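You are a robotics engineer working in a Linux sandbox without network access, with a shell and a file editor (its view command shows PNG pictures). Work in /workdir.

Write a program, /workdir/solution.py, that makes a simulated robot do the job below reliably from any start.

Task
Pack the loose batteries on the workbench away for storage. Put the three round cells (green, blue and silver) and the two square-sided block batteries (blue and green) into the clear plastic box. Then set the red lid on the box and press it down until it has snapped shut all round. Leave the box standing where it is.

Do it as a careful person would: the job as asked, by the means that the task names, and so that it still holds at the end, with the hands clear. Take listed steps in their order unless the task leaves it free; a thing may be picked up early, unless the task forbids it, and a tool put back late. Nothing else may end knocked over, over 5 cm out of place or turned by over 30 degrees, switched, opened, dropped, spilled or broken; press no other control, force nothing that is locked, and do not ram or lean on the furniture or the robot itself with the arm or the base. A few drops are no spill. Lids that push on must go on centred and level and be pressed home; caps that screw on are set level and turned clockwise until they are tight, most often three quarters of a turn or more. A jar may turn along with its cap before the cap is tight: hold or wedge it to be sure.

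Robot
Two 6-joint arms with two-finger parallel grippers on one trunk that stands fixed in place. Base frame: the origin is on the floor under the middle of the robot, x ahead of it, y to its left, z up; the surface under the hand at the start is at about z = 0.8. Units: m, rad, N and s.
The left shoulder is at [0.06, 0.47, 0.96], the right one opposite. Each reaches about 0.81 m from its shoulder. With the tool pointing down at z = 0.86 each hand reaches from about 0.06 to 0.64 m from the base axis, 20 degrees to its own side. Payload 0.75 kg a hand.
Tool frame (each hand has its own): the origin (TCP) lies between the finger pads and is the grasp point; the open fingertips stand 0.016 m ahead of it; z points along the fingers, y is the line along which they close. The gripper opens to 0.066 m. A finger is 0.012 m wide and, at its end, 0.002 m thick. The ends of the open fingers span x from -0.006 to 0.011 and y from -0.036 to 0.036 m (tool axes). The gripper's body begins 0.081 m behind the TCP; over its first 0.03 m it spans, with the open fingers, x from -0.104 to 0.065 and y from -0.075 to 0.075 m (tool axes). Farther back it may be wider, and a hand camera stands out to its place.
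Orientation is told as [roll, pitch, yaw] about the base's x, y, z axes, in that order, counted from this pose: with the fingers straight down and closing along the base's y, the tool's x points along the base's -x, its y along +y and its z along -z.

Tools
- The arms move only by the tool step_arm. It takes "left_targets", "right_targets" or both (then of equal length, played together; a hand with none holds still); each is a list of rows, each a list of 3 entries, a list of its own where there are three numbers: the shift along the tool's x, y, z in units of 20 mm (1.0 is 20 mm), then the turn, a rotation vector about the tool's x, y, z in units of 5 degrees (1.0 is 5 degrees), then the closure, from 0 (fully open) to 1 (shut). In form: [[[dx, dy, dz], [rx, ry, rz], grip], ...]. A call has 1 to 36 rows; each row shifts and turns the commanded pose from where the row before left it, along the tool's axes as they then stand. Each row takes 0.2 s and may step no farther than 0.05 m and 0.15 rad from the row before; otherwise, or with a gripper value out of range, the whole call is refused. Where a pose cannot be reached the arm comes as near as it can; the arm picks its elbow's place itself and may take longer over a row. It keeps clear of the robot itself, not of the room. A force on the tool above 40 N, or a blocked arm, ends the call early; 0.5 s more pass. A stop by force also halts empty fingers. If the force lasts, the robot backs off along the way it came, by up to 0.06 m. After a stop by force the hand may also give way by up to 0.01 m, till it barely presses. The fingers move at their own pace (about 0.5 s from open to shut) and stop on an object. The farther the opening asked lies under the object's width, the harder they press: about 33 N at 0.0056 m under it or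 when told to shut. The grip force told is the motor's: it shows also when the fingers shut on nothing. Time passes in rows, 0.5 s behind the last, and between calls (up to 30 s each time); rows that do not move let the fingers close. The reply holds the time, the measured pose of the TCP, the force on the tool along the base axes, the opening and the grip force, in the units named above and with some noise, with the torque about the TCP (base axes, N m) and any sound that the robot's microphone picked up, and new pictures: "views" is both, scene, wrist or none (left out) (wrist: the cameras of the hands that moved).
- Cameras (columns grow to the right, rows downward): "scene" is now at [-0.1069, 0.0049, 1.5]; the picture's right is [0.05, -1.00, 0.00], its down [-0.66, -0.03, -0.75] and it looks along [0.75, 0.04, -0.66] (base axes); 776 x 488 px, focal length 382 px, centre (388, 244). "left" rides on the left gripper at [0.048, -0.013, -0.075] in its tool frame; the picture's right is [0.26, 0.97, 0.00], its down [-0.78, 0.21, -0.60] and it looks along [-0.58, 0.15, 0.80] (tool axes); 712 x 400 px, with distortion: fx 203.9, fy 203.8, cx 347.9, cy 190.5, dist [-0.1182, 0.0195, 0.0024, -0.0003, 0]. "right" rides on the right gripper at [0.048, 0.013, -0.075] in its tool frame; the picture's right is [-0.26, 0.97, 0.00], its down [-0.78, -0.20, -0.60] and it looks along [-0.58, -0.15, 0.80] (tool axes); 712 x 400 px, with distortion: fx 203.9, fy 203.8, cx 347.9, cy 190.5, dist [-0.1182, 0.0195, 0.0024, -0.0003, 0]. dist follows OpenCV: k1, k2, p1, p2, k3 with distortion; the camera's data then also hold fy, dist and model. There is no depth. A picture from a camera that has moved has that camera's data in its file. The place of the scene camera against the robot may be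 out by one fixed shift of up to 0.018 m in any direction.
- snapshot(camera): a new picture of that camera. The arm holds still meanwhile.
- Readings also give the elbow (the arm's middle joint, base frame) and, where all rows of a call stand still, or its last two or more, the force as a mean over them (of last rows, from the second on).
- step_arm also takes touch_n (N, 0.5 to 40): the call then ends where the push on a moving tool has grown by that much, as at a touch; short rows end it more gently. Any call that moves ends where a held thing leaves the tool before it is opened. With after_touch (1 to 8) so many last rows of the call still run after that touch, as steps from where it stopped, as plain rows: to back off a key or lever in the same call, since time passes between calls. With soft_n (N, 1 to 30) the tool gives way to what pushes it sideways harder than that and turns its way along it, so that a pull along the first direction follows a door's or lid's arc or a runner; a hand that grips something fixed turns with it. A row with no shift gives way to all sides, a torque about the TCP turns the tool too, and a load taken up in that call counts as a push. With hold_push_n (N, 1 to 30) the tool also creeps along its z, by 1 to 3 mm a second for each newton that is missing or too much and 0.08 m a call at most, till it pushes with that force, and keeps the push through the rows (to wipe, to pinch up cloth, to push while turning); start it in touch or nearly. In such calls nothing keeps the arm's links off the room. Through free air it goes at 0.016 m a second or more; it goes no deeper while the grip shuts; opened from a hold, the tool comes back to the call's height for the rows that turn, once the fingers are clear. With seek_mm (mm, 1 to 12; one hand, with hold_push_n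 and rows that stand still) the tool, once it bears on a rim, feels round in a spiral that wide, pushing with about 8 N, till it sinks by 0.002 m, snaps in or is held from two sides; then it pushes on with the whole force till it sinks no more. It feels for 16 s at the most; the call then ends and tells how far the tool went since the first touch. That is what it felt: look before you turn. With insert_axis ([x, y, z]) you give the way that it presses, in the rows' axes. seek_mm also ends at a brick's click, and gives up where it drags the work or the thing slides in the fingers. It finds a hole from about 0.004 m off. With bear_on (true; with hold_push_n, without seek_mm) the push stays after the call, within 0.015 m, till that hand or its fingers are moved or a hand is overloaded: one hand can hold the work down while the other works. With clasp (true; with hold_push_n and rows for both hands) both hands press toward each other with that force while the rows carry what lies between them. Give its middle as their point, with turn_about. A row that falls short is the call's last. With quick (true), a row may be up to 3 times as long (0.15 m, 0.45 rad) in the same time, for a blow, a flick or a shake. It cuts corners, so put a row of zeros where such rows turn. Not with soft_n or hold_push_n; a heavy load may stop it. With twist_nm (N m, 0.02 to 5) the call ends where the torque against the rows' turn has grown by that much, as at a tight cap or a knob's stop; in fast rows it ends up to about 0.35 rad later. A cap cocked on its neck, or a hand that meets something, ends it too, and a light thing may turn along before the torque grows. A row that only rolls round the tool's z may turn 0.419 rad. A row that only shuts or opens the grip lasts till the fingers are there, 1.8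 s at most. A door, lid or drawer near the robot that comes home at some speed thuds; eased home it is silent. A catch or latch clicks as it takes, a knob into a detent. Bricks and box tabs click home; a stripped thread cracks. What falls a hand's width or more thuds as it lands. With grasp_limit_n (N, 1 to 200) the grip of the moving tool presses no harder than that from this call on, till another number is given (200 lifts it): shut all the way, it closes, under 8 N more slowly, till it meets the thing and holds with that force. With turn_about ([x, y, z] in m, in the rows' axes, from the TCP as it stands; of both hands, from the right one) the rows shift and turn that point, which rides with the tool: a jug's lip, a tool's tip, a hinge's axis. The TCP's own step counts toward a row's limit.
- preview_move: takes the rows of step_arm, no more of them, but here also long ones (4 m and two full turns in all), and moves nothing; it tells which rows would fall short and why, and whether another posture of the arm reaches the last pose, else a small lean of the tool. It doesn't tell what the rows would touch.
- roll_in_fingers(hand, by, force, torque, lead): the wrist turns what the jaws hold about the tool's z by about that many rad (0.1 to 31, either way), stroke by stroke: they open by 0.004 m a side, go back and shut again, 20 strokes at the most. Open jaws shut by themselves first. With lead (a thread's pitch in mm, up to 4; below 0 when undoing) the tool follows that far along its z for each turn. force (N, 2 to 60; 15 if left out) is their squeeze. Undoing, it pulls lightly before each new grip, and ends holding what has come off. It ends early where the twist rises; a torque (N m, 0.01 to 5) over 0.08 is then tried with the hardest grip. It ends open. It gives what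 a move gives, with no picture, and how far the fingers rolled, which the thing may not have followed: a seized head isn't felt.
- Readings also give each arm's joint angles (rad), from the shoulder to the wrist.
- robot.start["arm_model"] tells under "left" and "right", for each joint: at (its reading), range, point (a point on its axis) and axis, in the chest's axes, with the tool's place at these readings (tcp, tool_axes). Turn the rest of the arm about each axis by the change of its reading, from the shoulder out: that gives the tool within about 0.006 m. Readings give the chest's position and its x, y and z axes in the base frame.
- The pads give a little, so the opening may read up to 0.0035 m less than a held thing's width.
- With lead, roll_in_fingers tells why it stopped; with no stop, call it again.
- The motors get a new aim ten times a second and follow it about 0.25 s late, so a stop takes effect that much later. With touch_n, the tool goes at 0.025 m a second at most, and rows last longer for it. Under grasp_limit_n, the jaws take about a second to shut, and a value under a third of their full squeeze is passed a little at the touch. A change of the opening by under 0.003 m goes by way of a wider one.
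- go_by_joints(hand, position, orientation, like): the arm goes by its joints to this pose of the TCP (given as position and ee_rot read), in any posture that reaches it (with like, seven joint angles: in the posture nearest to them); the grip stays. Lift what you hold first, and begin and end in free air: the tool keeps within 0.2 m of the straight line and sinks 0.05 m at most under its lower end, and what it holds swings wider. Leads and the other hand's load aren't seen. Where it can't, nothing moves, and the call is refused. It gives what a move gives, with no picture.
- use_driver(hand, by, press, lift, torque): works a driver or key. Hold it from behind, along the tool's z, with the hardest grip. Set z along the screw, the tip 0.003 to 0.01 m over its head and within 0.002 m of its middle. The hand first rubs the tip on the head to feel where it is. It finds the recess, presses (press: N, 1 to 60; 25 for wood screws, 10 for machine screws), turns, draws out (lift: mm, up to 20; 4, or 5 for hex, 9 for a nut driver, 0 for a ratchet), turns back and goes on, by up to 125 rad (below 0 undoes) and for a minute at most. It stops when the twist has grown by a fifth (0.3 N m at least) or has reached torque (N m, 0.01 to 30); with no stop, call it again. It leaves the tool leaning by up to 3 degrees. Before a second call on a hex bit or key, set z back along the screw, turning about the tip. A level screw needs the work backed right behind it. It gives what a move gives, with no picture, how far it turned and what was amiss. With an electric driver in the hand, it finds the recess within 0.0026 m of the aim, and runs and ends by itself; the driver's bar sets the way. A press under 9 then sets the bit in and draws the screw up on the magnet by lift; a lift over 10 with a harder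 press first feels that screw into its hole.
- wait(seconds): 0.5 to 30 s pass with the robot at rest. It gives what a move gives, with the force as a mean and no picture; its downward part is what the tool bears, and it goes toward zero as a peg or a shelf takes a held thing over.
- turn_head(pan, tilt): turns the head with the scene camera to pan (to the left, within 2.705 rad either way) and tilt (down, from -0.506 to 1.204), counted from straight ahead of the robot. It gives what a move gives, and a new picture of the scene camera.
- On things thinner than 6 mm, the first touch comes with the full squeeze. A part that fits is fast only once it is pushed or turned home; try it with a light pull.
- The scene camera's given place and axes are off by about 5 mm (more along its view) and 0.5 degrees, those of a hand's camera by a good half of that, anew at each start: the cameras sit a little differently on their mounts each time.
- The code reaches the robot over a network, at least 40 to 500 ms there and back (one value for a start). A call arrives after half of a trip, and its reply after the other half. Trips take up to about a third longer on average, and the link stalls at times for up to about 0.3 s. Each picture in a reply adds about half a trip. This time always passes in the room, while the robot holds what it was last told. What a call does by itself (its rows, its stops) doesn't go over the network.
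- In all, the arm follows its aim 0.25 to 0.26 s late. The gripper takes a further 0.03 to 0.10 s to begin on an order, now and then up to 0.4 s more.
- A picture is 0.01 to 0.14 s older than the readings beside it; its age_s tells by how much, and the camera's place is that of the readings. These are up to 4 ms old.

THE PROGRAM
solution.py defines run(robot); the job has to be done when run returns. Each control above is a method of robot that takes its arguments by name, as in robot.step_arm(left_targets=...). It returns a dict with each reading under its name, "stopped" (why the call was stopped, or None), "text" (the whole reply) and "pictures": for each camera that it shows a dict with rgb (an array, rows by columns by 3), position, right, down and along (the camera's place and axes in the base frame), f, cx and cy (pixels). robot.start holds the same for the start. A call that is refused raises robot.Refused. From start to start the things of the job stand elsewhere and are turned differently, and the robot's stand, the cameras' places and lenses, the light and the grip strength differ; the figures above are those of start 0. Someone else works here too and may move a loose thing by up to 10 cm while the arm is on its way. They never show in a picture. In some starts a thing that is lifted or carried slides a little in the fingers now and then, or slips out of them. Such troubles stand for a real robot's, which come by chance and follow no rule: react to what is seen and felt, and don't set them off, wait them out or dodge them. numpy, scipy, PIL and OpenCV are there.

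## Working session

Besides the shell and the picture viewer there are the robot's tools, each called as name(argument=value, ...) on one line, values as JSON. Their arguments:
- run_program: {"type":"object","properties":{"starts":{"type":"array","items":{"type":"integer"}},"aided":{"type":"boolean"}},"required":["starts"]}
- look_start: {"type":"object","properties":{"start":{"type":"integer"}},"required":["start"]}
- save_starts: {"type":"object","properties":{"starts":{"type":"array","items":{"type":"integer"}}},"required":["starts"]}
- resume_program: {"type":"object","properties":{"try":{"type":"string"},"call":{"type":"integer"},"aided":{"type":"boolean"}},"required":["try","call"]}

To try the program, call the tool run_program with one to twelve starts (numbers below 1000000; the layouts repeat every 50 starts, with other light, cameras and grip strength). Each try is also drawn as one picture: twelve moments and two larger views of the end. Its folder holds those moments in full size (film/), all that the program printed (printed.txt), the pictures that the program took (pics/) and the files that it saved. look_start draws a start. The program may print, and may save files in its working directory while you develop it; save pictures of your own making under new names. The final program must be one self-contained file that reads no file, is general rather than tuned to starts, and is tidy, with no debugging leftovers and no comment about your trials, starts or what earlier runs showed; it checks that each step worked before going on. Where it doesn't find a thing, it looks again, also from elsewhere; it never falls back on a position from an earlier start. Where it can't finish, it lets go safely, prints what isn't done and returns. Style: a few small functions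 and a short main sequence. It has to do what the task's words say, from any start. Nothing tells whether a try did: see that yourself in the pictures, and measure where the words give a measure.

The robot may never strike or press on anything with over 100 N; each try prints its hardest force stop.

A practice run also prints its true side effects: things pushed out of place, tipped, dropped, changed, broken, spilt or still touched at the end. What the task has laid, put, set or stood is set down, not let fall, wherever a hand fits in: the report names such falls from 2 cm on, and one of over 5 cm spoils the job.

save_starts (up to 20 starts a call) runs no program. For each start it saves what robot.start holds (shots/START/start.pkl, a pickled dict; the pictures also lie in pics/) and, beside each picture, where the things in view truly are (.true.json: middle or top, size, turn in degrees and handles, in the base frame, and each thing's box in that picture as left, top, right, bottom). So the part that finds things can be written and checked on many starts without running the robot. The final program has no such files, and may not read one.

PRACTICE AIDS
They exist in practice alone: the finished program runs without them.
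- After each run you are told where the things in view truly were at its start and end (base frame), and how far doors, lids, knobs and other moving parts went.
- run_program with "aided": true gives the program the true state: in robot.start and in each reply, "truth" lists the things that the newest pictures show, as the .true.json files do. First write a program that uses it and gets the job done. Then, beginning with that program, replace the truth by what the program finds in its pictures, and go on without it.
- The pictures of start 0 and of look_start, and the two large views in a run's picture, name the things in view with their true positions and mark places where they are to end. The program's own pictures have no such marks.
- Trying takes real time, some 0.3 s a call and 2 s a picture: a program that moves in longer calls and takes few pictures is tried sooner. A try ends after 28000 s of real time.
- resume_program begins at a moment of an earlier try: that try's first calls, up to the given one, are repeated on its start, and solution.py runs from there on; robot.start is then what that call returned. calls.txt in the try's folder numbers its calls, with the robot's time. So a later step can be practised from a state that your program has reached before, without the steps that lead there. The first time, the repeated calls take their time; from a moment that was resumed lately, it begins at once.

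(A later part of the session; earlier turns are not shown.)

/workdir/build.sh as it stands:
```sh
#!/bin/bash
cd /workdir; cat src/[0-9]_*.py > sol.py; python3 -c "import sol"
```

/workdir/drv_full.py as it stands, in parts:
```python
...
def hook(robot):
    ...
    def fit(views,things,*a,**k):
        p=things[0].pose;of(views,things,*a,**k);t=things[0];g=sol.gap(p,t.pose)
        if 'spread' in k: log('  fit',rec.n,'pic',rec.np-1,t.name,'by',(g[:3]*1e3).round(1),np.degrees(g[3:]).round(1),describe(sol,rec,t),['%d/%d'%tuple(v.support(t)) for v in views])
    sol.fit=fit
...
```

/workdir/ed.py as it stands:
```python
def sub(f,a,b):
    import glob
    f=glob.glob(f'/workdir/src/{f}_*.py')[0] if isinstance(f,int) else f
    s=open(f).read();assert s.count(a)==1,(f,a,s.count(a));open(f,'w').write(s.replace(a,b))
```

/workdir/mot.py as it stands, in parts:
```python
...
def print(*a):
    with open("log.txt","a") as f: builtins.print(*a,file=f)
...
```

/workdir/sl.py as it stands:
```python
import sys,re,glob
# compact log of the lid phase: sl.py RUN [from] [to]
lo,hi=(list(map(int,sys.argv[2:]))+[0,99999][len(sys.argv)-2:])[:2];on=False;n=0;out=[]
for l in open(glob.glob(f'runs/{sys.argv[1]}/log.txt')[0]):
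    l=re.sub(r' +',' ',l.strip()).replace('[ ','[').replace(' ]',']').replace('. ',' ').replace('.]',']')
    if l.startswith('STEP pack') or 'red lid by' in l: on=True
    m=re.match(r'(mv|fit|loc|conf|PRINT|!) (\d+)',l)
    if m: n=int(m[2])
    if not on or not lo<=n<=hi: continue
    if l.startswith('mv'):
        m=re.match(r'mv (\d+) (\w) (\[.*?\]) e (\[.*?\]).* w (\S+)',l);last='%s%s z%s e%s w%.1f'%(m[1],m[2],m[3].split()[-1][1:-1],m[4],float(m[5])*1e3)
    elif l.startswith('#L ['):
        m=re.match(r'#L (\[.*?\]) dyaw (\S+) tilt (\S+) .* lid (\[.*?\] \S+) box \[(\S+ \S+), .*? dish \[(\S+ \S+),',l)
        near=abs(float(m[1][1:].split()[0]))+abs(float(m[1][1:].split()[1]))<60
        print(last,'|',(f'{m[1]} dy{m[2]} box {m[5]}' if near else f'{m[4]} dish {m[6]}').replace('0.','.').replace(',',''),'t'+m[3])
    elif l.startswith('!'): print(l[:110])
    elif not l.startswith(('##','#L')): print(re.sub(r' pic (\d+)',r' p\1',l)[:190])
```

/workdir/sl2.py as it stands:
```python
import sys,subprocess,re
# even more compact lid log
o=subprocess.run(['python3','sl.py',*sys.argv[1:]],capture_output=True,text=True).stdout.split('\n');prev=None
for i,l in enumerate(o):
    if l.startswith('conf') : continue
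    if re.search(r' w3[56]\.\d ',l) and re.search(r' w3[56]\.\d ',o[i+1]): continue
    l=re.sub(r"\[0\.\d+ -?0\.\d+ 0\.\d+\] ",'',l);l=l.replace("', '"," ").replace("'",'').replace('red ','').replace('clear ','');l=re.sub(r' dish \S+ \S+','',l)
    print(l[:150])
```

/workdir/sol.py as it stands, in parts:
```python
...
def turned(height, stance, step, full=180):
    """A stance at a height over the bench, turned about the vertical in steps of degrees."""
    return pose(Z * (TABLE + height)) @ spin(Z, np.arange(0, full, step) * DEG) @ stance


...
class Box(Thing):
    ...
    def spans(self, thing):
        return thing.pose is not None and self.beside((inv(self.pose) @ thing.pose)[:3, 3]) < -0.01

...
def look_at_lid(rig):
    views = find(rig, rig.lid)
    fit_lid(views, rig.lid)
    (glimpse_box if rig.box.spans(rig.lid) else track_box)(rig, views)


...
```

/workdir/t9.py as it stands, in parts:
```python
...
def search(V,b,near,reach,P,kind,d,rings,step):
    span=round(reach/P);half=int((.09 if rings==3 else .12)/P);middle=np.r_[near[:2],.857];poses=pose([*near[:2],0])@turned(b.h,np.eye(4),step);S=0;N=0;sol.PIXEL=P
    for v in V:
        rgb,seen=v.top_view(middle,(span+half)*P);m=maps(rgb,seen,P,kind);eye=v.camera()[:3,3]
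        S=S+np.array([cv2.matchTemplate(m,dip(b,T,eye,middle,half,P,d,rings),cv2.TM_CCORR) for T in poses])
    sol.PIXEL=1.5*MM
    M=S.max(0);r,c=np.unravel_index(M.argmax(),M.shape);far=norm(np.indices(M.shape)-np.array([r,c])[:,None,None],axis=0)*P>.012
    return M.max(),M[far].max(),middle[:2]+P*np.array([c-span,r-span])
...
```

```bash
cd /workdir && grep -E "loc |fit " runs/045_start5/log.txt | cut -c1-230 | head -14; echo; grep -E "loc |fit " runs/045_start16/log.txt | cut -c1-230 | head -14; ls -la runs/045_start5/log.pkl runs/045_start16/log.pkl; diff <(cat src_bak1/4_*.py src_bak1/6_*.py) <(cat src/4_*.py src/6_*.py); du -sh runs; df -h . | tail -1
```

```text
  loc 7 pic 2 red lid True 0.57 [ 0.3638 -0.1876  0.8609] yaw 90.0 tilt 0.0 ERR [ 3.8  2.4 10.9] 0.0 tt 0 ['42/70'] 1.8s
  loc 7 pic 2 clear box True 0.42 [0.3274 0.0143 0.8298] yaw 97.8 tilt 0.0 ERR [10.4  1.3 -0.2] -0.2 tt 0 ['226/344'] 2.2s
  loc 7 pic 2 silver cell True 0.55 [0.3395 0.157  0.8068] yaw 1.5 tilt 90.0 ERR [ 9.5  7.  -0.2] 1.5 tt 90 ['11/19'] 1.3s
  loc 7 pic 2 blue cell True 0.55 [0.4008 0.1533 0.8068] yaw 1.3 tilt 90.0 ERR [10.8  3.3 -0.2] 1.3 tt 90 ['10/18'] 1.7s
  loc 7 pic 2 green cell True 0.56 [0.4623 0.1534 0.8068] yaw -0.5 tilt 90.0 ERR [12.3  3.4 -0.2] -0.5 tt 90 ['11/17'] 1.2s
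  loc 7 pic 2 blue block True 0.73 [0.4571 0.0012 0.8218] yaw 122.9 tilt 0.0 ERR [13.1  1.2 -2.2] -1.1 tt 0 ['14/18'] 1.0s
  loc 7 pic 2 green block True 0.74 [ 0.4311 -0.0574  0.8218] yaw -2.9 tilt 0.0 ERR [13.1 -0.4 -2.2] -7.9 tt 0 ['17/18'] 0.8s
  loc 56 pic 17 clear box False 0.13 [0.3274 0.0143 0.8298] yaw 97.8 tilt 0.0 ERR [10.4  1.3 -0.2] -0.2 tt 0 ['199/344', '75/344', '108/278', '64/322', '54/344'] 6.9s
  loc 56 pic 17 silver cell False 0.30 [0.3395 0.157  0.8068] yaw 1.5 tilt 90.0 ERR [ 9.5  7.  -0.2] 1.5 tt 90 ['10/19', '6/70', '1/30', '5/5', '4/29'] 1.9s
  loc 56 pic 17 blue cell True 0.47 [0.3981 0.1534 0.8068] yaw 0.6 tilt 90.0 ERR [ 8.1  3.4 -0.2] 0.6 tt 90 ['13/18', '3/29', '27/45', '23/41', '0/0'] 1.9s
  loc 56 pic 17 green cell True 0.48 [0.4591 0.154  0.8068] yaw 1.0 tilt 90.0 ERR [ 9.1  4.  -0.2] 1.0 tt 90 ['11/17', '5/56', '30/41', '27/40', '0/3'] 4.3s
  loc 56 pic 17 blue block True 0.55 [0.4558 0.0027 0.8219] yaw 128.1 tilt 0.0 ERR [11.8  2.7 -2.1] 4.1 tt 0 ['13/18', '29/50', '26/50', '10/44', '7/53'] 3.1s
  loc 56 pic 17 green block True 0.48 [ 0.4287 -0.0551  0.8218] yaw 4.5 tilt 0.0 ERR [10.7  1.9 -2.2] -0.5 tt 0 ['9/18', '14/40', '9/50', '29/39', '1/55'] 3.4s
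  loc 74 pic 22 clear box False 0.06 none  8.3s

  loc 7 pic 2 red lid True 0.56 [ 0.3461 -0.1978  0.8609] yaw 90.1 tilt 0.0 ERR [-13.9  -7.8  10.9] 0.1 tt 0 ['39/71'] 3.1s
  loc 7 pic 2 clear box True 0.52 [ 0.3321 -0.0452  0.8298] yaw 4.5 tilt 0.0 ERR [-6.9 -9.2 -0.2] -0.5 tt 0 ['214/344'] 2.2s
  loc 7 pic 2 silver cell True 0.59 [0.322  0.1459 0.8068] yaw 3.0 tilt 90.0 ERR [-8.  -4.1 -0.2] 3.0 tt 90 ['7/19'] 0.6s
  loc 7 pic 2 blue cell True 0.57 [0.3833 0.1421 0.8068] yaw 1.4 tilt 90.0 ERR [-6.7 -7.9 -0.2] 1.4 tt 90 ['13/18'] 0.8s
  loc 7 pic 2 green cell True 0.57 [0.4435 0.142  0.8068] yaw 1.7 tilt 90.0 ERR [-6.5 -8.  -0.2] 1.7 tt 90 ['12/18'] 1.3s
  loc 7 pic 2 blue block True 0.80 [0.3891 0.0571 0.8218] yaw 23.2 tilt 0.0 ERR [-5.9 -8.9 -2.2] -0.8 tt 0 ['15/18'] 0.5s
  loc 7 pic 2 green block True 0.81 [ 0.4847 -0.1298  0.8218] yaw 61.1 tilt 0.0 ERR [ -5.3 -10.8  -2.2] 2.1 tt 0 ['18/18'] 0.4s
  loc 59 pic 17 clear box False 0.09 [ 0.3321 -0.0452  0.8298] yaw 4.5 tilt 0.0 ERR [-6.9 -9.2 -0.2] -0.5 tt 0 ['91/344', '57/307', '54/344', '28/303', '42/322'] 12.1s
  loc 59 pic 17 silver cell True 0.47 [0.3316 0.1498 0.8068] yaw 2.1 tilt 90.0 ERR [ 1.6 -0.2 -0.2] 2.1 tt 90 ['6/19', '39/70', '22/42', '0/0', '0/0'] 5.0s
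  loc 59 pic 17 blue cell True 0.47 [0.3911 0.1488 0.8068] yaw 2.1 tilt 90.0 ERR [ 1.1 -1.2 -0.2] 2.1 tt 90 ['13/18', '7/18', '31/43', '7/34', '0/0'] 4.4s
  loc 59 pic 17 green cell True 0.42 [0.4557 0.1488 0.8068] yaw -4.4 tilt 90.0 ERR [ 5.7 -1.2 -0.2] -4.4 tt 90 ['6/17', '28/54', '12/38', '6/36', '13/34'] 2.5s
  loc 59 pic 17 blue block True 0.64 [0.3966 0.0641 0.8219] yaw 24.0 tilt 0.0 ERR [ 1.6 -1.9 -2.1] -0.0 tt 0 ['14/18', '23/62', '41/50', '26/49', '3/22'] 3.6s
  loc 59 pic 17 green block True 0.69 [ 0.498  -0.1246  0.8219] yaw 58.4 tilt 0.0 ERR [ 8.  -5.6 -2.1] -0.6 tt 0 ['16/18', '0/0', '29/42', '19/44', '33/44'] 2.7s
  loc 77 pic 22 clear box False 0.14 none  4.1s
-rw-r--r-- 1 agent agent 168273308 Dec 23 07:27 runs/045_start16/log.pkl
-rw-r--r-- 1 agent agent 389334024 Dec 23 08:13 runs/045_start5/log.pkl
50c50
<         self.error = np.zeros(6)
---
>         self.error = self.expected = np.zeros(6)
70a71,76
>     def loosened(self):
>         """A copy whose camera may be fitted anew, a little off its calibration."""
>         view, eye = copy.copy(self), copy.copy(self.eye)
>         view.eye, eye.expected, eye.spread = eye, eye.error, 0.025 * eye.spread
>         return view
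> 
198c204
<     drift = np.concatenate([np.zeros(6 * len(things)), *(eye.error for eye in eyes)])
---
>     drift = np.concatenate([np.zeros(6 * len(things)), *(eye.error - eye.expected for eye in eyes)])
217c223
<             eye.error = drift[slots[eye]].copy()
---
>             eye.error = eye.error + step[slots[eye]]
259c265,266
<     if support(views, thing) < 0.2:
---
>     found, in_sight = sum(view.support(thing) for view in views)
>     if found < 0.2 * in_sight - 3:
307c314
<     raise Trouble(f"the {thing.name} is nowhere to be seen")
---
>     raise Missing(f"the {thing.name} is nowhere to be seen")
7.6G	runs
/dev/vda        252G  9.3G   72G  12% /
```

```bash
cd /workdir && for s in 0 7 9 11 12 13 15 17 18 19; do echo -n "$s: "; grep -E "loc " runs/045_start$s/log.txt | head -1 | cut -c1-130; grep -E "loc .*box" runs/045_start$s/log.txt | sed -n 3p | cut -c1-150; done
```

```text
0:   loc 7 pic 2 red lid True 0.57 [ 0.414  -0.2359  0.8499] yaw 90.3 tilt 0.0 ERR [ 4.   4.1 -0.1] 0.3 tt 0 ['38/65'] 1.3s
  loc 74 pic 21 clear box True 0.34 [ 0.3852 -0.0151  0.8298] yaw 9.6 tilt 0.0 ERR [ 3.2  1.9 -0.2] 0.6 tt 0 ['75/207', '133/211'] 1.8s
7:   loc 7 pic 2 red lid True 0.57 [ 0.3645 -0.2387  0.8609] yaw 89.6 tilt 0.0 ERR [ 4.5  1.3 10.9] -0.4 tt 0 ['37/68'] 2.0s
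  loc 73 pic 21 clear box True 0.43 [ 0.3287 -0.0386  0.8298] yaw 116.7 tilt 0.0 ERR [ 2.7 -2.6 -0.2] -0.3 tt 0 ['112/238', '160/241'] 1.4s
9:   loc 7 pic 2 red lid True 0.56 [ 0.3712 -0.2502  0.8499] yaw 89.5 tilt 0.0 ERR [ 11.2 -10.2  -0.1] -0.5 tt 0 ['38/67'] 2.2s
  loc 77 pic 21 clear box True 0.43 [ 0.3159 -0.0548  0.8298] yaw 90.8 tilt 0.0 ERR [-2.1 -3.8 -0.2] -0.2 tt 0 ['64/213', '97/132'] 1.8s
11:   loc 7 pic 2 red lid True 0.57 [ 0.3198 -0.1372  0.8499] yaw 90.0 tilt 0.0 ERR [ 9.8  2.8 -0.1] -0.0 tt 0 ['47/73'] 1.3s
  loc 76 pic 21 clear box True 0.55 [0.3278 0.0657 0.8298] yaw 90.2 tilt 0.0 ERR [ 5.8 -2.3 -0.2] 0.2 tt 0 ['123/228', '190/263'] 2.7s
12:   loc 7 pic 2 red lid True 0.56 [ 0.4123 -0.1749  0.8499] yaw 90.3 tilt 0.0 ERR [ 2.3 15.1 -0.1] 0.3 tt 0 ['38/67'] 2.2s
  loc 74 pic 21 clear box True 0.40 [0.3958 0.002  0.8298] yaw 90.7 tilt 0.0 ERR [ 5.8  2.  -0.2] 0.7 tt 0 ['87/201', '95/172'] 4.8s
13:   loc 7 pic 2 red lid True 0.55 [ 0.3781 -0.2429  0.8609] yaw 90.4 tilt 0.0 ERR [18.1 -2.9 10.9] 0.4 tt 0 ['41/68'] 2.0s
  loc 74 pic 21 clear box True 0.43 [ 0.3329 -0.037   0.8298] yaw 110.0 tilt 0.0 ERR [ 5.9 -1.  -0.2] 1.0 tt 0 ['92/215', '98/154'] 1.4s
15:   loc 7 pic 2 red lid True 0.55 [ 0.3522 -0.1487  0.8499] yaw 89.6 tilt 0.0 ERR [-7.8 -8.7 -0.1] -0.4 tt 0 ['44/71'] 2.6s
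  loc 77 pic 21 clear box True 0.41 [0.3403 0.0955 0.8298] yaw 170.7 tilt 0.0 ERR [ 3.3 -2.5 -0.2] 0.7 tt 0 ['107/229', '164/253'] 1.4s
17:   loc 10 pic 2 red lid True 0.59 [ 0.4088 -0.2255  0.8499] yaw 88.8 tilt 0.0 ERR [-1.2 14.5 -0.1] -1.2 tt 0 ['35/66'] 1.1s
  loc 76 pic 21 clear box True 0.45 [ 0.3884 -0.0379  0.8298] yaw 146.5 tilt 0.0 ERR [ 2.4 -0.9 -0.2] -0.5 tt 0 ['88/208', '133/235'] 4.7s
18:   loc 7 pic 2 red lid True 0.52 [ 0.2983 -0.1285  0.8499] yaw 90.1 tilt 0.0 ERR [-11.7  11.5  -0.1] 0.1 tt 0 ['44/75'] 1.8s
  loc 75 pic 21 clear box True 0.40 [0.2904 0.0411 0.8298] yaw 178.6 tilt 0.0 ERR [ 3.4 -0.9 -0.2] 0.6 tt 0 ['93/249', '112/213'] 1.4s
19:   loc 7 pic 2 red lid True 0.58 [ 0.4118 -0.1706  0.8499] yaw 90.5 tilt 0.0 ERR [ 1.8 19.4 -0.1] 0.5 tt 0 ['37/67'] 1.2s
  loc 74 pic 21 clear box True 0.42 [0.3817 0.0004 0.8298] yaw 35.6 tilt 0.0 ERR [-3.3  2.4 -0.2] 0.6 tt 0 ['74/243', '119/200'] 3.7s
```

```bash
cd /workdir && python3 sl2.py 045_start7 200 460 | head -150
```

```text
STEP pack True 200 t 462.6
loc 210 p54 lid True 0.55 yaw 88.9 tilt 0.0 ERR [-2.4 -2.2 10.9] -1.1 tt 0 [126/257 104/247 23/68] 3.5s
loc 210 p54 box True 0.48 yaw 117.0 tilt 0.0 ERR [2.3 -3.1 -0.2] 0.0 tt 0 [0/0 0/3 226/344] 2.0s
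fit 221 p56 lid by [-0.2 0.3 1.1] [0.9 0.2 -0.2] yaw 88.8 tilt 2.0 ERR [-2.8 -2.6 11.5] -1.2 tt 0 [95/194]
234r z.8658 e[0.1 3 1.2] w35.9 | [.36 -.24 .85] -9.0 t0
236r z.8671 e[0.2 2.5 1.3] w18.5 | [.361 -.237 .851] -89.0 t1
238r z.8837 e[0.9 3 1.4] w16.9 | [.361 -.239 .861] -88.0 t8
240r z.8854 e[0.6 2.6 1.7] w16.4 | [.361 -.236 .862] -88.0 t8
242r z.885 e[0.5 2.6 -0.4] w15.6 | [.361 -.233 .862] -88.0 t8
244r z.9309 e[0.6 1.9 0.6] w15.6 | [.359 -.24 .907] -88.0 t10
246r z.9312 ew15.6 | [.36 -.243 .905] -33.0 t13
loc 257 p73 box False 0.07 yaw 117.0 tilt 0.0 ERR [2.3 -3.1 -0.2] 0.0 tt 0 [0/0 0/0] 1.5s
PRINT 257 cover: the box was moved
260r z.9636 e[1.7 -0.5 1.5] w15.6 | [.362 -.244 .936] -33.0 t14
262r z.9621 e[1.6 1.7 2.1] w15.6 | [.36 -.231 .937] -88.0 t9
264r z.9506 e[-0.9 2 0.6] w15.6 | [.358 -.231 .926] -87.0 t9
266r z.901 e[0.4 3.1 1] w15.6 | [.361 -.23 .878] -87.0 t8
268r z.8869 e[1.5 3.1 1.8] w15.6 | [.363 -.23 .864] -87.0 t8
270r z.8867 e[0.4 3.5 1.7] w15.6 | [.362 -.23 .864] -87.0 t8
272r z.8885 e[0.6 2.5 1.8] w33.8 | [.362 -.227 .858] -88.0 t9
loc 295 p85 lid True 0.48 yaw 90.3 tilt 0.0 ERR [-2 -2.8 6.9] 0.3 tt 4 [76/233 84/237 60/257 34/261 33/69] 4.2s
loc 295 p85 box True 0.25 yaw 116.9 tilt 0.0 ERR [3.1 -3.1 -0.2] -0.1 tt 0 [107/198 108/197 0/0 25/321 223/344] 3.8s
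fit 304 p87 lid by [-1.8 0.3 2.2] [0.2 0.3 0] yaw 90.3 tilt 1.6 ERR [-2.3 -3.3 7.3] 0.3 tt 4 [44/206]
317r z.8677 e[0.7 2.3 1.6] w35.6 | [.362 -.223 .854] -89.0 t4
319r z.8682 e[0.3 1.1 0.5] w19.0 | [.364 -.221 .851] -89.0 t1
321r z.8858 e[-0.6 2.6 1.3] w16.6 | [.362 -.221 .861] -9.0 t10
323r z.8863 e[0.5 1.3 0.5] w16.4 | [.363 -.22 .861] -9.0 t10
325r z.8867 e[0.5 1.1 0.4] w15.6 | [.363 -.218 .862] -9.0 t10
327r z.9301 e[0 1.1 -1.1] w15.6 | [.363 -.223 .906] -9.0 t9
329r z.9303 e[1.5 -1.6 -0.9] w15.6 | [.361 -.225 .906] -35.0 t11
loc 340 p104 box True 0.41 yaw 117.0 tilt 0.0 ERR [2.5 -3.1 -0.2] -0.0 tt 0 [230/336 2/6] 1.8s
PRINT 340 cover: the box was moved
342r z.9616 e[1.7 -0.7 0.2] w15.6 | [.363 -.226 .936] -36.0 t12
344r z.9616 e[1.1 0.5 -0.2] w15.6 | [.361 -.217 .935] -9.0 t11
346r z.9526 e[-0.2 0.9 0.9] w15.6 | [.36 -.217 .927] -9.0 t11
348r z.9035 e[1.2 1.7 1.7] w15.6 | [.364 -.217 .878] -9.0 t11
350r z.8878 e[1.3 1.7 1.1] w15.6 | [.364 -.216 .863] -9.0 t10
352r z.8871 e[1 2 0.4] w15.6 | [.364 -.216 .862] -9.0 t11
354r z.8874 e[0.1 1.8 0.2] w33.8 | [.364 -.215 .856] -9.0 t7
loc 379 p116 lid True 0.42 yaw 92.4 tilt 0.0 ERR [-3.1 -2.7 6.9] 2.4 tt 5 [34/238 33/233 47/227 32/262 39/69] 4.0s
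loc 379 p116 box True 0.23 yaw 116.8 tilt 0.0 ERR [3.1 -3 -0.2] -0.2 tt 0 [132/304 143/302 2/8 0/0 218/337] 3.7s
fit 387 p118 lid by [-0.5 2.8 5.5] [-0.3 1.8 0.2] yaw 90.6 tilt 4.3 ERR [2.1 -0.6 6.6] 0.6 tt 5 [86/185]
392r z.87 ew35.6 | [.367 -.209 .854] -88.0 t5
394r z.8702 ew28.9 | [.368 -.207 .854] -88.0 t4
396r z.8897 e[1.9 1.6 1.8] w0.0 | [.369 -.205 .854] -87.0 t5
398r z.8895 e[-0.3 1.5 -0.1] w0.0 | [.369 -.205 .854] -87.0 t5
400r z.8895 e[-0.7 1.6 -0] w0.0 | [.369 -.205 .854] -87.0 t5
PRINT 401 cover: the fingers missed the lid
402r z.8896 e[0 1.5 0.1] w12.0 | [.364 -.212 .85] -89.0 t0
loc 427 p131 lid True 0.48 yaw 91.3 tilt 0.0 ERR [2.7 -3 -0.1] 0.3 tt 0 [150/236 122/232 9/227 1/252 43/68] 4.9s
loc 427 p131 box True 0.23 yaw 116.5 tilt 0.0 ERR [3.1 -3 -0.2] -0.5 tt 0 [127/299 129/296 1/15 0/3 210/329] 4.8s
fit 434 p133 lid by [-1.2 0.6 4.3] [2 0 0.3] yaw 92.2 tilt 2.9 ERR [0.7 -3.2 6.3] 1.2 tt 0 [31/214]
445r z.8565 e[1.1 0.8 1.1] w35.9 | [.364 -.212 .85] -89.0 t0
447r z.8581 e[1.1 1 1.7] w29.1 | [.363 -.212 .85] -86.0 t0
449r z.8729 e[-0.3 1.6 -0.9] w0.0 | [.36 -.209 .85] -87.0 t0
451r z.8733 ew0.0 | [.36 -.209 .85] -87.0 t0
453r z.8734 ew0.0 | [.36 -.209 .85] -87.0 t0
PRINT 454 cover: the fingers missed the lid
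455r z.8737 ew12.0 | [.36 -.209 .85] -87.0 t0
```

```bash
cd /workdir && python3 - <<'E'
from ed import sub
sub(3,'''    size = 84.4, 48.4, 29.1, 7.9
''','''    size, footing = (84.4, 48.4, 29.1, 7.9), ON_DISH
''')
sub(3,'''        """On the dish, on the box, or on the bench, where it stands on the tabs at its ends."""
        return [turned(height + self.h, np.eye(4), 4) for height in (0.042, 0.053, 0.008)]''','''        """On its footing, or on the bench, where it stands on the tabs at its ends."""
        return [turned(height + self.h, np.eye(4), 4) for height in (self.footing, 0.008)]''')
sub(3,'''# ---------------------------------------------------------------- things
''','''# ---------------------------------------------------------------- things

ON_DISH, ON_BOX = 0.042, 0.053

''')
sub(8,'''def look_at_lid(rig):
''','''def look_at_lid(rig):
    rig.lid.footing = ON_BOX if rig.box.spans(rig.lid) else ON_DISH
''')
E
./build.sh; python3 sl2.py 045_start0 213 440 | head -120
```

```text
STEP pack True 213 t 368.5
loc 225 p54 lid True 0.54 yaw 90.5 tilt 0.0 ERR [1.3 2.2 -0.1] 0.5 tt 0 [61/220 145/249 36/66] 3.2s
loc 225 p54 box True 0.47 yaw 8.7 tilt 0.0 ERR [1.2 2.5 -0.2] -0.3 tt 0 [0/0 17/136 193/344] 4.1s
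fit 232 p56 lid by [1 -0.1 -1.4] [-0.5 -0.4 -0.3] yaw 90.1 tilt 0.8 ERR [2.5 2.3 -1.5] 0.1 tt 0 [81/191]
235r z.852 e[0.3 1.1 -0.5] w36.1 | [.41 -.24 .85] -9.0 t0
237r z.8532 e[-0.4 2.2 1.2] w20.7 | [.41 -.241 .852] -9.0 t1
239r z.8688 e[-1.8 3.1 -3] w17.7 | [.417 -.238 .86] -95.0 t8
241r z.8694 e[-0.2 1.2 0.6] w17.3 | [.417 -.236 .86] -95.0 t8
243r z.87 e[-0.1 1.5 0.5] w16.3 | [.417 -.235 .86] -95.0 t9
245r z.9297 e[-1.1 1.4 -1.1] w15.6 | [.418 -.241 .912] -95.0 t12
247r z.932 e[-0.6 1.9 1.3] w15.6 | [.413 -.247 .915] -15.0 t13
258r z.9358 e[-2.1 1.6 1.3] w15.6 | [.408 -.237 .925] -145.0 t9
260r z.9345 e[-1.9 1.3 0] w15.6 | [.408 -.237 .924] -145.0 t9
262r z.8859 e[-2.1 1.4 1.4] w15.6 | [.407 -.237 .875] -144.0 t9
264r z.8708 e[-2.4 1.6 1.3] w15.6 | [.407 -.237 .86] -145.0 t8
266r z.8709 e[-2 1.5 1.4] w15.6 | [.407 -.237 .861] -145.0 t8
268r z.8771 e[0.4 -0.2 6.2] w64.4 | [.405 -.238 .853] -145.0 t2
loc 291 p79 lid True 0.47 yaw 37.0 tilt 0.0 ERR [1.2 2.1 -0.1] 0.0 tt 0 [7/208 9/210 134/237 74/229 37/66] 4.9s
loc 291 p79 box True 0.23 yaw 9.5 tilt 0.0 ERR [5.4 2.8 -0.2] 0.5 tt 0 [79/168 77/168 25/133 0/0 140/344] 5.4s
fit 298 p81 lid by [-1.2 -0.6 0.1] yaw 37.1 tilt 0.6 ERR [1.2 1.6 0.5] 0.1 tt 0 [32/188]
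305r z.8529 e[-0.3 1.1 0.6] w35.7 | [.404 -.245 .85] -143.0 t0
307r z.8533 e[-0 0.4 0.4] w18.4 | [.403 -.245 .853] -143.0 t3
309r z.8712 e[0.6 0.5 1.4] w18.4 | [.408 -.248 .88] -144.0 t12
311r z.8717 e[-0.1 0.2 0.5] w17.9 | [.408 -.248 .881] -144.0 t12
313r z.8718 e[0.2 0 0.1] w17.3 | [.408 -.248 .881] -144.0 t12
315r z.9301 e[0.8 0.1 0] w17.3 | [.411 -.249 .939] -145.0 t12
317r z.9321 e[-0.4 -1 2] w17.3 | [-4.2 5.7 108] dy-1.0 box .388 -.016 t11
loc 327 p95 box True 0.27 yaw 8.8 tilt 0.0 ERR [2.4 3.7 -0.2] -0.2 tt 0 [54/125 92/191] 1.4s
328r z.8921 e[-0.1 -0.8 -0.4] w17.3 | [-8.4 -1.7 62] dy.0 box .388 -.016 t19
336r z.8943 e[-1.2 -2 1] w17.3 | [-2.8 1.5 64] dy-3.0 box .388 -.016 t19
338r z.894 ew17.3 | [-5.3 -1.2 64] dy-3.0 box .388 -.016 t19
340r z.8867 e[-1 0.7 2.4] w17.3 | [-4.1 -.4 58] dy-4.0 box .388 -.016 t19
342r z.8851 e[1.9 -0.2 0.9] w17.3 | [-1.8 1.3 57] dy-3.0 box .387 -.016 t19
344r z.8802 e[1.4 0.6 4.4] w17.3 | [-.1 -1 51] dy-3.0 box .386 -.016 t12
346r z.8754 e[1.8 -0.8 -0.3] w17.3 | [.1 8.1 46] dy-3.0 box .386 -.016 t12
348r z.8758 e[0.7 -1.5 -0.8] w17.3 | [-1.6 1.3 44] dy-3.0 box .384 -.016 t17
350r z.8753 e[-0.4 0.1 -0.5] w23.2 | [-.4 4.1 39] dy-2.0 box .384 -.016 t1
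loc 374 p112 lid False 0.34 yaw 9.3 tilt 5.9 ERR [5.7 1.1 -4.5] 3.3 tt 3 [25/238 27/268 16/265 11/267 23/65] 5.7s
loc 405 p121 lid True 0.38 yaw 7.0 tilt 5.9 ERR [2.2 2.4 -4.5] 1.0 tt 3 [58/154 47/194 35/190 32/196 30/201 27/181 48/193 26/190 34/66] 
loc 405 p121 box False 0.11 yaw 9.5 tilt 0.0 ERR [9.4 2.8 -0.2] 1.5 tt 0 [0/12 2/19 12/47 1/78 0/16 0/0 0/0 2/28 0/0] 9.3s
loc 432 p126 lid True 0.79 yaw 8.0 tilt 0.0 ERR [2.4 2.6 -0.1] 1.0 tt 0 [177/248 197/278 112/251 188/254 56/67] 4.7s
loc 432 p126 box False 0.08 yaw 9.5 tilt 0.0 ERR [4.4 -3.2 -0.2] 1.5 tt 0 [0/0 0/17 1/36 0/12 0/0] 4.0s
STEP cover True 432 t 822.5
! 436 step_arm None [heard: snap]
```

```bash
cd /workdir && sed -i "s/if 'spread' in k: log/if 'spread' in k or len(a)>1: log/" drv_full.py && grep -E "conf " runs/045_start0/log.txt | cut -c1-150; for s in 15 18; do echo "== $s"; python3 sl2.py 045_start$s | grep -v "^loc.*box" | head -64; done
```

```text
  conf 225 red lid 0.57 ['125/221', '148/249', '38/66']
  conf 228 red lid 0.46 ['33/66']
  conf 257 red lid 0.67 ['47/56', '183/205', '53/156']
  conf 291 red lid 0.54 ['109/210', '105/209', '149/237', '124/231', '28/66']
  conf 295 red lid 0.46 ['33/66']
  conf 327 red lid 0.37 ['36/62', '16/208', '115/175']
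  conf 335 red lid 0.39 ['12/52', '44/201', '112/176']
  conf 405 red lid 0.78 ['112/157', '182/198', '140/193', '144/192', '173/208', '143/191', '155/197', '155/198', '54/68']
  conf 432 red lid 0.74 ['206/247', '186/279', '167/252', '210/254', '53/68']
  conf 464 red lid 0.75 ['207/246', '206/273', '154/256', '205/256', '59/67']
== 15
STEP pack True 195 t 433.0
loc 215 p52 lid True 0.57 yaw 89.6 tilt 0.0 ERR [2.4 -3 -0.1] -0.4 tt 0 [100/237 57/259 137/245 105/253 44/70] 4.3s
fit 224 p54 lid by [-0.7 0.5 -1.2] [-0.7 -1.2 -0.5] yaw 89.5 tilt 1.8 ERR [2.7 -2.5 -2.1] -0.5 tt 0 [106/213]
231r z.8511 e[1.4 1.2 0.6] w35.9 | [.36 -.14 .85] -9.0 t0
233r z.852 ew20.4 | [.36 -.139 .851] -88.0 t0
235r z.8711 e[-0.2 1.6 0.2] w17.0 | [.357 -.137 .86] -87.0 t9
237r z.8718 e[-0.1 1.1 0.7] w16.6 | [.357 -.136 .86] -87.0 t9
239r z.872 e[-0.3 1 0.2] w15.9 | [.357 -.135 .86] -87.0 t9
241r z.9313 ew15.9 | [.361 -.139 .919] -87.0 t9
243r z.9305 e[-0.9 -0.4 -0.7] w15.5 | [.359 -.142 .913] -31.0 t12
254r z.9357 e[0.7 -1.1 -0.6] w15.5 | [.36 -.139 .924] -36.0 t8
256r z.8855 e[0.2 0.8 -0.9] w15.5 | [.358 -.138 .874] -36.0 t8
258r z.8718 e[1.3 0.6 0.4] w15.5 | [.359 -.138 .86] -35.0 t8
260r z.8729 e[0.1 -0 1.1] w65.9 | [.361 -.139 .85] -35.0 t0
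loc 283 p77 lid True 0.58 yaw 145.1 tilt 0.0 ERR [1.9 -2.3 -0.1] 0.1 tt 0 [76/220 72/231 46/225 134/251 43/67] 4.0s
fit 289 p79 lid by [-1 -1 -1.1] [-0.1 -0.8 -0.1] yaw 144.8 tilt 1.5 ERR [1.5 -4 -1.8] -0.2 tt 0 [50/183]
302r z.8531 e[0.6 1.1 1.4] w35.9 | [.361 -.139 .85] -35.0 t0
304r z.8538 e[0 0.3 0.7] w18.5 | [.362 -.138 .853] -37.0 t2
306r z.8723 e[-0.5 2.2 1.7] w17.0 | [.362 -.136 .861] -4.0 t8
308r z.8726 e[-0.4 0.9 0.3] w16.6 | [.362 -.135 .861] -4.0 t8
310r z.8734 ew15.9 | [.362 -.135 .862] -4.0 t8
312r z.9319 e[0.5 0.6 1.8] w15.9 | [.366 -.137 .921] -4.0 t8
314r z.9312 e[-1.1 -0.2 1.1] w15.9 | [-1.3 1.8 89] dy-5.0 box .34 .098 t8
325r z.8912 e[1.2 0.7 0.3] w15.9 | [-4.8 4.2 53] dy.0 box .34 .098 t4
333r z.8912 ew15.9 | [-4.8 4.2 54] dy.0 box .34 .098 t4
335r z.8827 ew15.9 | [-3.8 4.4 46] dy-1.0 box .34 .098 t4
337r z.8869 e[0.2 1.4 4.8] w15.9 | [-1 4.9 49] dy1.0 box .342 .098 t4
339r z.8757 e[0.5 1.4 1.8] w15.9 | [-1 4.9 37] dy1.0 box .344 .098 t8
341r z.8761 e[0.4 0.6 2.2] w15.9 | [-.2 1 38] dy.0 box .343 .093 t8
343r z.876 e[0.1 0.9 1.5] w15.9 | [0 0 37] dy.0 box .343 .093 t6
345r z.879 e[-0.1 -0 3] w21.8 | [0 0 37] dy.0 box .343 .093 t6
loc 369 p112 lid True 0.75 yaw 169.7 tilt 0.0 ERR [3.6 -3 -0.1] -0.3 tt 0 [182/275 157/262 131/260 95/239 59/70] 7.0s
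STEP cover True 369 t 790.2
! 372 step_arm None [heard: snap]
loc 399 p117 lid True 0.74 yaw 169.4 tilt 0.4 ERR [3.6 -2.1 0.8] -0.6 tt 0 [104/216 135/271 136/260 125/266 57/70] 4.2s
STEP press True 399 t 874.8
STEP rest True 399 t 874.8

== 18
STEP pack True 193 t 383.5
loc 213 p52 lid True 0.57 yaw 89.9 tilt 0.0 ERR [3.6 -0.5 -0.1] -0.1 tt 0 [121/259 121/265 118/250 38/251 43/74] 4.2s
fit 223 p54 lid by [0.5 -1.4 -0.1] yaw 90.3 tilt 1.6 ERR [4.1 -1.4 -0.1] 0.3 tt 0 [96/214]
230r z.8527 e[-0.7 1.1 0.6] w36.0 | [.31 -.14 .85] -9.0 t0
232r z.8537 e[0.7 0.6 1] w19.0 | [.31 -.14 .85] -9.0 t0
234r z.8715 e[1 1.5 0.7] w17.3 | [.312 -.138 .859] -91.0 t8
236r z.8717 ew16.5 | [.312 -.138 .86] -91.0 t8
238r z.8719 ew15.8 | [.312 -.138 .86] -91.0 t8
240r z.9316 e[0.9 1.3 0.4] w15.8 | [.312 -.137 .919] -91.0 t9
242r z.9327 e[0.5 -0.4 1.5] w15.8 | [.311 -.138 .919] -61.0 t10
254r z.9374 e[0.5 0.2 -0] w15.8 | [.309 -.139 .923] -6.0 t9
256r z.8869 e[1 0.3 -0.5] w15.8 | [.309 -.139 .872] -6.0 t9
258r z.8749 e[0.9 0.8 2.5] w15.8 | [.309 -.139 .861] -6.0 t9
260r z.8738 e[0.6 1.2 1.4] w15.8 | [.309 -.138 .86] -6.0 t9
262r z.8741 ew65.8 | [.31 -.14 .85] -6.0 t0
loc 288 p78 lid True 0.60 yaw 119.7 tilt 0.0 ERR [3.7 -0.8 -0.1] -0.3 tt 0 [124/251 86/232 124/250 112/259 37/73] 3.9s
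fit 296 p80 lid by [-0.1 -0.5 -0.1] [-0.1 -1.2 -0.2] yaw 120.1 tilt 1.2 ERR [4.2 -1.3 -0.7] 0.1 tt 0 [66/198]
305r z.8525 ew35.8 | [.31 -.14 .85] -6.0 t0
307r z.8537 e[0 0.2 1.2] w18.2 | [.31 -.14 .85] -61.0 t0
309r z.872 e[1.1 0.3 2.6] w18.2 | [.307 -.141 .88] -6.0 t11
311r z.8728 ew17.8 | [.307 -.141 .881] -6.0 t11
313r z.8732 ew17.3 | [.308 -.141 .882] -6.0 t11
315r z.9294 e[-0.1 -0.4 -0.4] w17.3 | [.307 -.141 .937] -6.0 t10
317r z.9319 e[2.2 0.2 2.1] w17.3 | [-.9 -3 107] dy.0 box .293 .041 t10
328r z.8947 e[2.2 -0.6 -1.6] w17.3 | [-4.1 3.9 56] dy.0 box .293 .041 t7
336r z.9027 e[1.3 -0.4 1.4] w17.3 | [-8.1 3.7 56] dy2.0 box .293 .041 t8
338r z.9024 e[1.2 -0.6 1.1] w17.3 | [-8.1 3.7 56] dy2.0 box .293 .041 t8
340r z.9024 e[0.7 -0.4 1.1] w17.3 | [-9.1 3.7 56] dy2.0 box .293 .041 t8
342r z.8931 e[1.6 0.5 0.7] w17.3 | [-7.2 4.8 47] dy2.0 box .293 .041 t8
344r z.8919 e[0.2 -1.1 -0.5] w17.3 | [-4.1 2.9 46] dy2.0 box .294 .041 t8
346r z.8893 e[0.2 1.5 4.7] w17.3 | [-2.2 4.9 42] dy3.0 box .294 .042 t9
348r z.8866 e[2.4 1.1 2] w17.3 | [-2 -0 39] dy1.0 box .297 .04 t9
350r z.8887 e[2.6 1.4 4] w17.3 | [-2 0 41] dy.0 box .297 .039 t9
352r z.889 ew23.2 | [-1 2 37] dy2.0 box .297 .039 t7
loc 376 p113 lid True 0.53 yaw 0.8 tilt 0.0 ERR [3.4 -0.5 -4.1] 0.8 tt 4 [131/257 57/222 49/256 65/250 48/74] 3.7s
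! 382 step_arm None [heard: snap]
loc 401 p118 lid True 0.78 yaw 0.2 tilt 0.0 ERR [4 -0.6 -0.1] 0.2 tt 0 [163/228 142/256 111/261 168/242 53/74] 5.5s
STEP cover True 401 t 797.4
loc 430 p123 lid True 0.78 yaw -0.0 tilt 0.5 ERR [3.3 -0.1 -0.3] -0.0 tt 0 [149/220 173/254 100/266 159/243 55/74] 4.5s
STEP press True 430 t 875.2
STEP rest True 430 t 875.2
```

```bash
cd /workdir && grep -h "loc .* red lid" runs/03[4-9]_*/log.txt runs/04*/log.txt | python3 -c "
import sys,re
R=[]
for l in sys.stdin:
    m=re.search(r'lid (\w+) ([\d.]+)',l);s=re.findall(r'(\d+)/(\d+)',l)
    if len(s)<2: continue
    sh=sum(int(a) for a,b in s)/(5+sum(int(b) for a,b in s));tt=re.search(r'tt (\S+)',l)
    R.append((round(float(m[2])+sh,2),float(m[2]),round(sh,2),m[1],tt and tt[1],len(s)))
R.sort();print(len(R));print(*R[:25],sep='\n')
"; cat t11.py t12.py | head -60
```

```text
133
(0.43, 0.34, 0.09, 'False', '3', 5)
(0.56, 0.33, 0.23, 'True', '14', 5)
(0.56, 0.35, 0.21, 'True', '12', 5)
(0.56, 0.35, 0.21, 'True', '7', 5)
(0.57, 0.34, 0.23, 'True', '5', 5)
(0.59, 0.38, 0.21, 'True', '11', 5)
(0.59, 0.38, 0.21, 'True', '3', 9)
(0.6, 0.42, 0.18, 'True', '5', 5)
(0.6, 0.42, 0.18, 'True', '5', 5)
(0.6, 0.42, 0.18, 'True', '5', 5)
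(0.63, 0.4, 0.23, 'True', '10', 5)
(0.66, 0.43, 0.23, 'True', '0', 5)
(0.67, 0.47, 0.2, 'True', '11', 5)
(0.71, 0.45, 0.26, 'True', '17', 3)
(0.72, 0.45, 0.27, 'True', '0', 5)
(0.73, 0.47, 0.26, 'True', '9', 5)
(0.74, 0.47, 0.27, 'True', '0', 5)
(0.75, 0.48, 0.27, 'True', '4', 5)
(0.77, 0.48, 0.29, 'True', '10', 5)
(0.78, 0.5, 0.28, 'True', '10', 5)
(0.79, 0.48, 0.31, 'True', '0', 5)
(0.79, 0.49, 0.3, 'True', '0', 5)
(0.8, 0.48, 0.32, 'True', '0', 5)
(0.81, 0.5, 0.31, 'True', '0', 5)
(0.81, 0.51, 0.3, 'True', '0', 5)
from off import *
import re,pickle
def part(path,I):
    out={}
    with open(path,'rb') as f:
        for i in range(max(I)+1):
            l=pickle.load(f)
            if i in I: out[i]=l
    return out
if __name__=='__main__':
  for d in sorted(glob.glob('runs/037_*')):
    txt=open(d+'/log.txt').read().split('\n')
    P=[int(l.split()[3]) for i,l in enumerate(txt) if l.startswith('  fit') and l.count('/')==3 and not txt[i-1].startswith('  loc')][:5]
    if not P: continue
    L=part(d+'/log.pkl',{p-k for p in P for k in range(3)})
    g=[l for l in txt if 'loc' in l and 'red lid' in l][1];print(d,re.search(r'ERR.*?\]',g)[0])
    for p in P:
        rig,V=views_of(L,p-2,p-1,p);lid=rig.lid;p0=lid.pose;o=[];tr=L[p]['T']['lid']
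        for vs in (V,[V[0],V[2]],[V[2]]):
            lid.pose=p0;fit(vs,[lid],spread=np.repeat([0.005, 0.1], 3), reaches=(12, 10, 8, 6, 4, 3, 2, 2))
            o.append('%s t%+.1f %s'%(err(lid,tr),np.degrees(np.arccos(lid.pose[2,2]))-tr['tilt'],' '.join('%d'%(100*support([v],lid)) for v in V)))
        print(' ',p,re.sub(' +',' ',' | '.join(o)))
from t11 import *
A={0:[],1:[]}
for d in sorted(glob.glob('runs/037_*')):
    txt=open(d+'/log.txt').read().split('\n')
    P=[(int(l.split()[3]),l.count('/'),int(txt[i-1].startswith('  loc'))) for i,l in enumerate(txt) if l.startswith('  fit') and l.count('/')>=3][:9]
    if not P: continue
    L=part(d+'/log.pkl',{p-k for p,n,_ in P for k in range(n)});R=[]
    for p,n,rest_ in P:
        rig,V=views_of(L,*range(p-n+1,p+1));lid=rig.lid;tr=L[p]['T']['lid']
        if rest_: locate(V,lid,reach=.05)
        p0=lid.pose;o=[]
        for k in (.015,.025,.04):
            lid.pose=p0;vs=[v.loosened() for v in V]
            for v in vs: v.eye.spread=v.eye.spread/.15*k
            fit(vs,[lid],[v.eye for v in vs] if k else (),spread=np.repeat([0.005, 0.1], 3), reaches=(12, 10, 8, 6, 4, 3, 2, 2))
            o.append([*err(lid,tr),np.degrees(np.arccos(lid.pose[2,2]))-tr['tilt'],support(vs,lid)*100])
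        R.append(o)
    R=np.array(R);R[...,:2]-=np.median(R[...,:2],axis=0)
    for r,(p,n,rest_) in zip(R,P):
        A[rest_].append(r)
        if abs(r[:,:5]).max()>2.2: print(d[9:],p,rest_,*[re.sub(' +',' ',str(x.round(1))) for x in r])
for k in A: a=np.array(A[k]);print(k,len(a));print(np.sqrt((a**2).mean(0)))
```

```bash
cd /workdir && grep -vE "^    mv|^#L" runs/045_start17/log.txt | awk '/loc 10[0-9] /,/STEP pack/' | cut -c1-200 | sed 's/  */ /g' | head -60
```

```text
 loc 106 pic 27 clear box True 0.42 [ 0.3867 -0.0367 0.8298] yaw 146.0 tilt 0.0 ERR [ 1.7 -0.7 -0.2] 0.0 tt 0 ['102/244', '127/226'] 1.5s
 loc 117 pic 29 clear box True 0.45 [ 0.3901 -0.0392 0.8298] yaw 144.9 tilt 0.0 ERR [ 2.1 -1.2 -0.2] -0.1 tt 0 ['176/337', '148/258'] 1.6s
 loc 117 pic 29 silver cell True 0.38 [ 0.4345 -0.0674 0.8068] yaw 147.5 tilt 90.0 ERR [ 0.5 -2.4 -4.2] -11.5 tt 90 ['21/63', '5/14'] 0.4s
 loc 117 pic 29 blue cell True 0.42 [ 0.4148 -0.055 0.8153] yaw 145.5 tilt 89.8 ERR [-0.2 1. 4.3] -1.5 tt 90 ['31/69', '7/15'] 0.3s
 loc 122 pic 31 green cell True 0.50 [0.5018 0.097 0.8068] yaw -1.1 tilt 90.0 ERR [ 1.8 -3. -0.2] -1.1 tt 90 ['58/95', '11/17'] 0.9s
 ! 130 step_arm stopped in row 4 (left hand): the held thing left the tool; the commanded pose is now the measured one ['stopped in row 4 (left hand): the held thing left the tool; the commanded pose
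PRINT 130 pack: the green cell slipped out of the fingers
 loc 138 pic 33 blue block True 0.63 [ 0.5526 -0.0289 0.8219] yaw 139.3 tilt 0.0 ERR [ 3.6 -2.9 -2.1] 3.3 tt 0 ['53/103', '7/12'] 0.4s
 loc 151 pic 35 clear box True 0.40 [ 0.3909 -0.0391 0.8298] yaw 145.3 tilt 0.0 ERR [ 2.9 -1.1 -0.2] 0.3 tt 0 ['85/272', '83/147'] 1.7s
 loc 162 pic 37 clear box True 0.40 [ 0.3897 -0.0392 0.8298] yaw 145.1 tilt 0.0 ERR [ 2.7 -1.2 -0.2] 0.1 tt 0 ['179/305', '142/248'] 1.9s
 loc 162 pic 37 silver cell True 0.38 [ 0.4312 -0.0649 0.8068] yaw 142.0 tilt 90.0 ERR [-1.8 0.1 -4.2] -17.0 tt 90 ['27/67', '8/14'] 0.4s
 loc 162 pic 37 blue cell True 0.42 [ 0.4174 -0.0571 0.8068] yaw 146.0 tilt 90.0 ERR [ 3.4 -1.1 -4.2] -1.0 tt 90 ['41/69', '8/15'] 0.4s
 loc 162 pic 37 blue block True 0.62 [ 0.3772 -0.0194 0.8279] yaw 145.2 tilt 0.6 ERR [ 2.2 -1.4 -0.1] 1.2 tt 0 ['42/68', '11/19'] 0.2s
 loc 167 pic 39 green block True 0.69 [ 0.5112 -0.162 0.8218] yaw 99.2 tilt 0.0 ERR [ 1.2 -3. -2.2] -0.8 tt 0 ['38/75', '18/18'] 0.2s
 loc 179 pic 41 clear box True 0.54 [ 0.3899 -0.0389 0.8298] yaw 145.0 tilt 0.0 ERR [ 2.9 -0.9 -0.2] 0.0 tt 0 ['138/232', '126/219'] 1.4s
 loc 190 pic 43 clear box True 0.37 [ 0.3898 -0.039 0.8298] yaw 144.8 tilt 0.0 ERR [ 2.8 -1. -0.2] -0.2 tt 0 ['187/306', '132/253'] 2.5s
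 loc 190 pic 43 silver cell True 0.40 [ 0.4309 -0.065 0.8068] yaw 140.6 tilt 90.0 ERR [-2.1 -0. -4.2] -18.4 tt 90 ['33/66', '7/15'] 0.4s
 loc 190 pic 43 blue cell True 0.42 [ 0.4171 -0.0572 0.8068] yaw 145.1 tilt 90.0 ERR [ 3.1 -1.2 -4.2] -0.9 tt 90 ['37/68', '6/16'] 0.4s
 loc 190 pic 43 blue block True 0.47 [ 0.3777 -0.0196 0.8279] yaw 143.4 tilt 0.6 ERR [27.7 4.4 -0.1] 28.4 tt 0 ['40/67', '7/19'] 0.2s
 loc 190 pic 43 green block True 0.59 [ 0.3532 -0.024 0.8219] yaw 114.7 tilt 0.0 ERR [ 3.2 0. -6.1] -0.3 tt 0 ['30/63', '5/19'] 0.4s
 loc 208 pic 48 green cell True 0.43 [0.5059 0.0988 0.8068] yaw -0.7 tilt 90.0 ERR [ 2.9 -0.2 -0.2] 0.3 tt 90 ['15/65', '22/58', '42/58', '21/62', '10/17'] 2.7s
 loc 213 pic 50 green cell True 0.49 [0.5051 0.1054 0.8068] yaw -0.1 tilt 90.0 ERR [ 2.1 6.4 -0.2] 0.9 tt 90 ['46/102', '7/17'] 0.3s
PRINT 220 pack: the fingers missed the green cell
 loc 228 pic 52 green cell False 0.03 [0.5051 0.1054 0.8068] yaw -0.1 tilt 90.0 ERR [-44.9 30.4 -0.2] 0.9 tt 90 ['0/98', '0/17'] 0.4s
 loc 245 pic 57 green cell True 0.41 [0.5541 0.0744 0.8068] yaw -2.1 tilt 90.0 ERR [ 4.1 -0.6 -0.2] -1.1 tt 90 ['2/58', '3/50', '51/68', '43/62', '7/16'] 1.1s
 loc 250 pic 59 green cell True 0.46 [0.5522 0.0729 0.8068] yaw -1.7 tilt 90.0 ERR [ 2.2 -2.1 -0.2] -0.7 tt 90 ['43/97', '9/16'] 0.3s
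 loc 262 pic 61 clear box False 0.20 [ 0.3898 -0.039 0.8298] yaw 144.8 tilt 0.0 ERR [ 2.8 -1. -0.2] -0.2 tt 0 ['38/261', '152/282'] 1.5s
 loc 273 pic 64 clear box True 0.36 [ 0.3895 -0.0388 0.8298] yaw 144.6 tilt 0.0 ERR [ 2.5 -0.8 -0.2] -0.4 tt 0 ['157/296', '127/305', '176/344'] 2.9s
 loc 279 pic 66 clear box True 0.20 [ 0.3904 -0.0396 0.8298] yaw 145.1 tilt 0.0 ERR [ 3.4 -1.6 -0.2] 0.1 tt 0 ['49/264', '148/282'] 1.4s
 loc 292 pic 68 clear box True 0.40 [ 0.3934 -0.0392 0.8298] yaw 144.2 tilt 0.0 ERR [ 2.4 -1.2 -0.2] 0.2 tt 0 ['159/334', '131/283'] 1.4s
 loc 292 pic 68 silver cell True 0.40 [ 0.4325 -0.066 0.8068] yaw 137.7 tilt 90.0 ERR [-2.5 -1. -4.2] -21.3 tt 90 ['16/64', '9/17'] 0.3s
 loc 292 pic 68 blue cell True 0.42 [ 0.419 -0.0593 0.8068] yaw 145.2 tilt 90.0 ERR [ 2. -3.3 -4.2] -0.8 tt 90 ['35/66', '8/18'] 0.3s
 loc 292 pic 68 blue block True 0.55 [ 0.3616 -0.0075 0.8219] yaw 139.8 tilt 0.0 ERR [10.6 17.5 -6.1] 14.8 tt 0 ['42/66', '5/19'] 0.2s
 loc 292 pic 68 green block True 0.49 [ 0.3531 -0.0281 0.8219] yaw 125.4 tilt 0.0 ERR [ 2.1 -3.1 -6.1] 0.4 tt 0 ['35/68', '3/19'] 0.2s
 loc 292 pic 68 green cell True 0.32 [ 0.3962 -0.0481 0.8068] yaw -23.0 tilt 90.0 ERR [ 2.2 -2.1 -4.2] 4.0 tt 90 ['29/68', '6/18'] 0.3s
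STEP pack True 292 t 669.6
```

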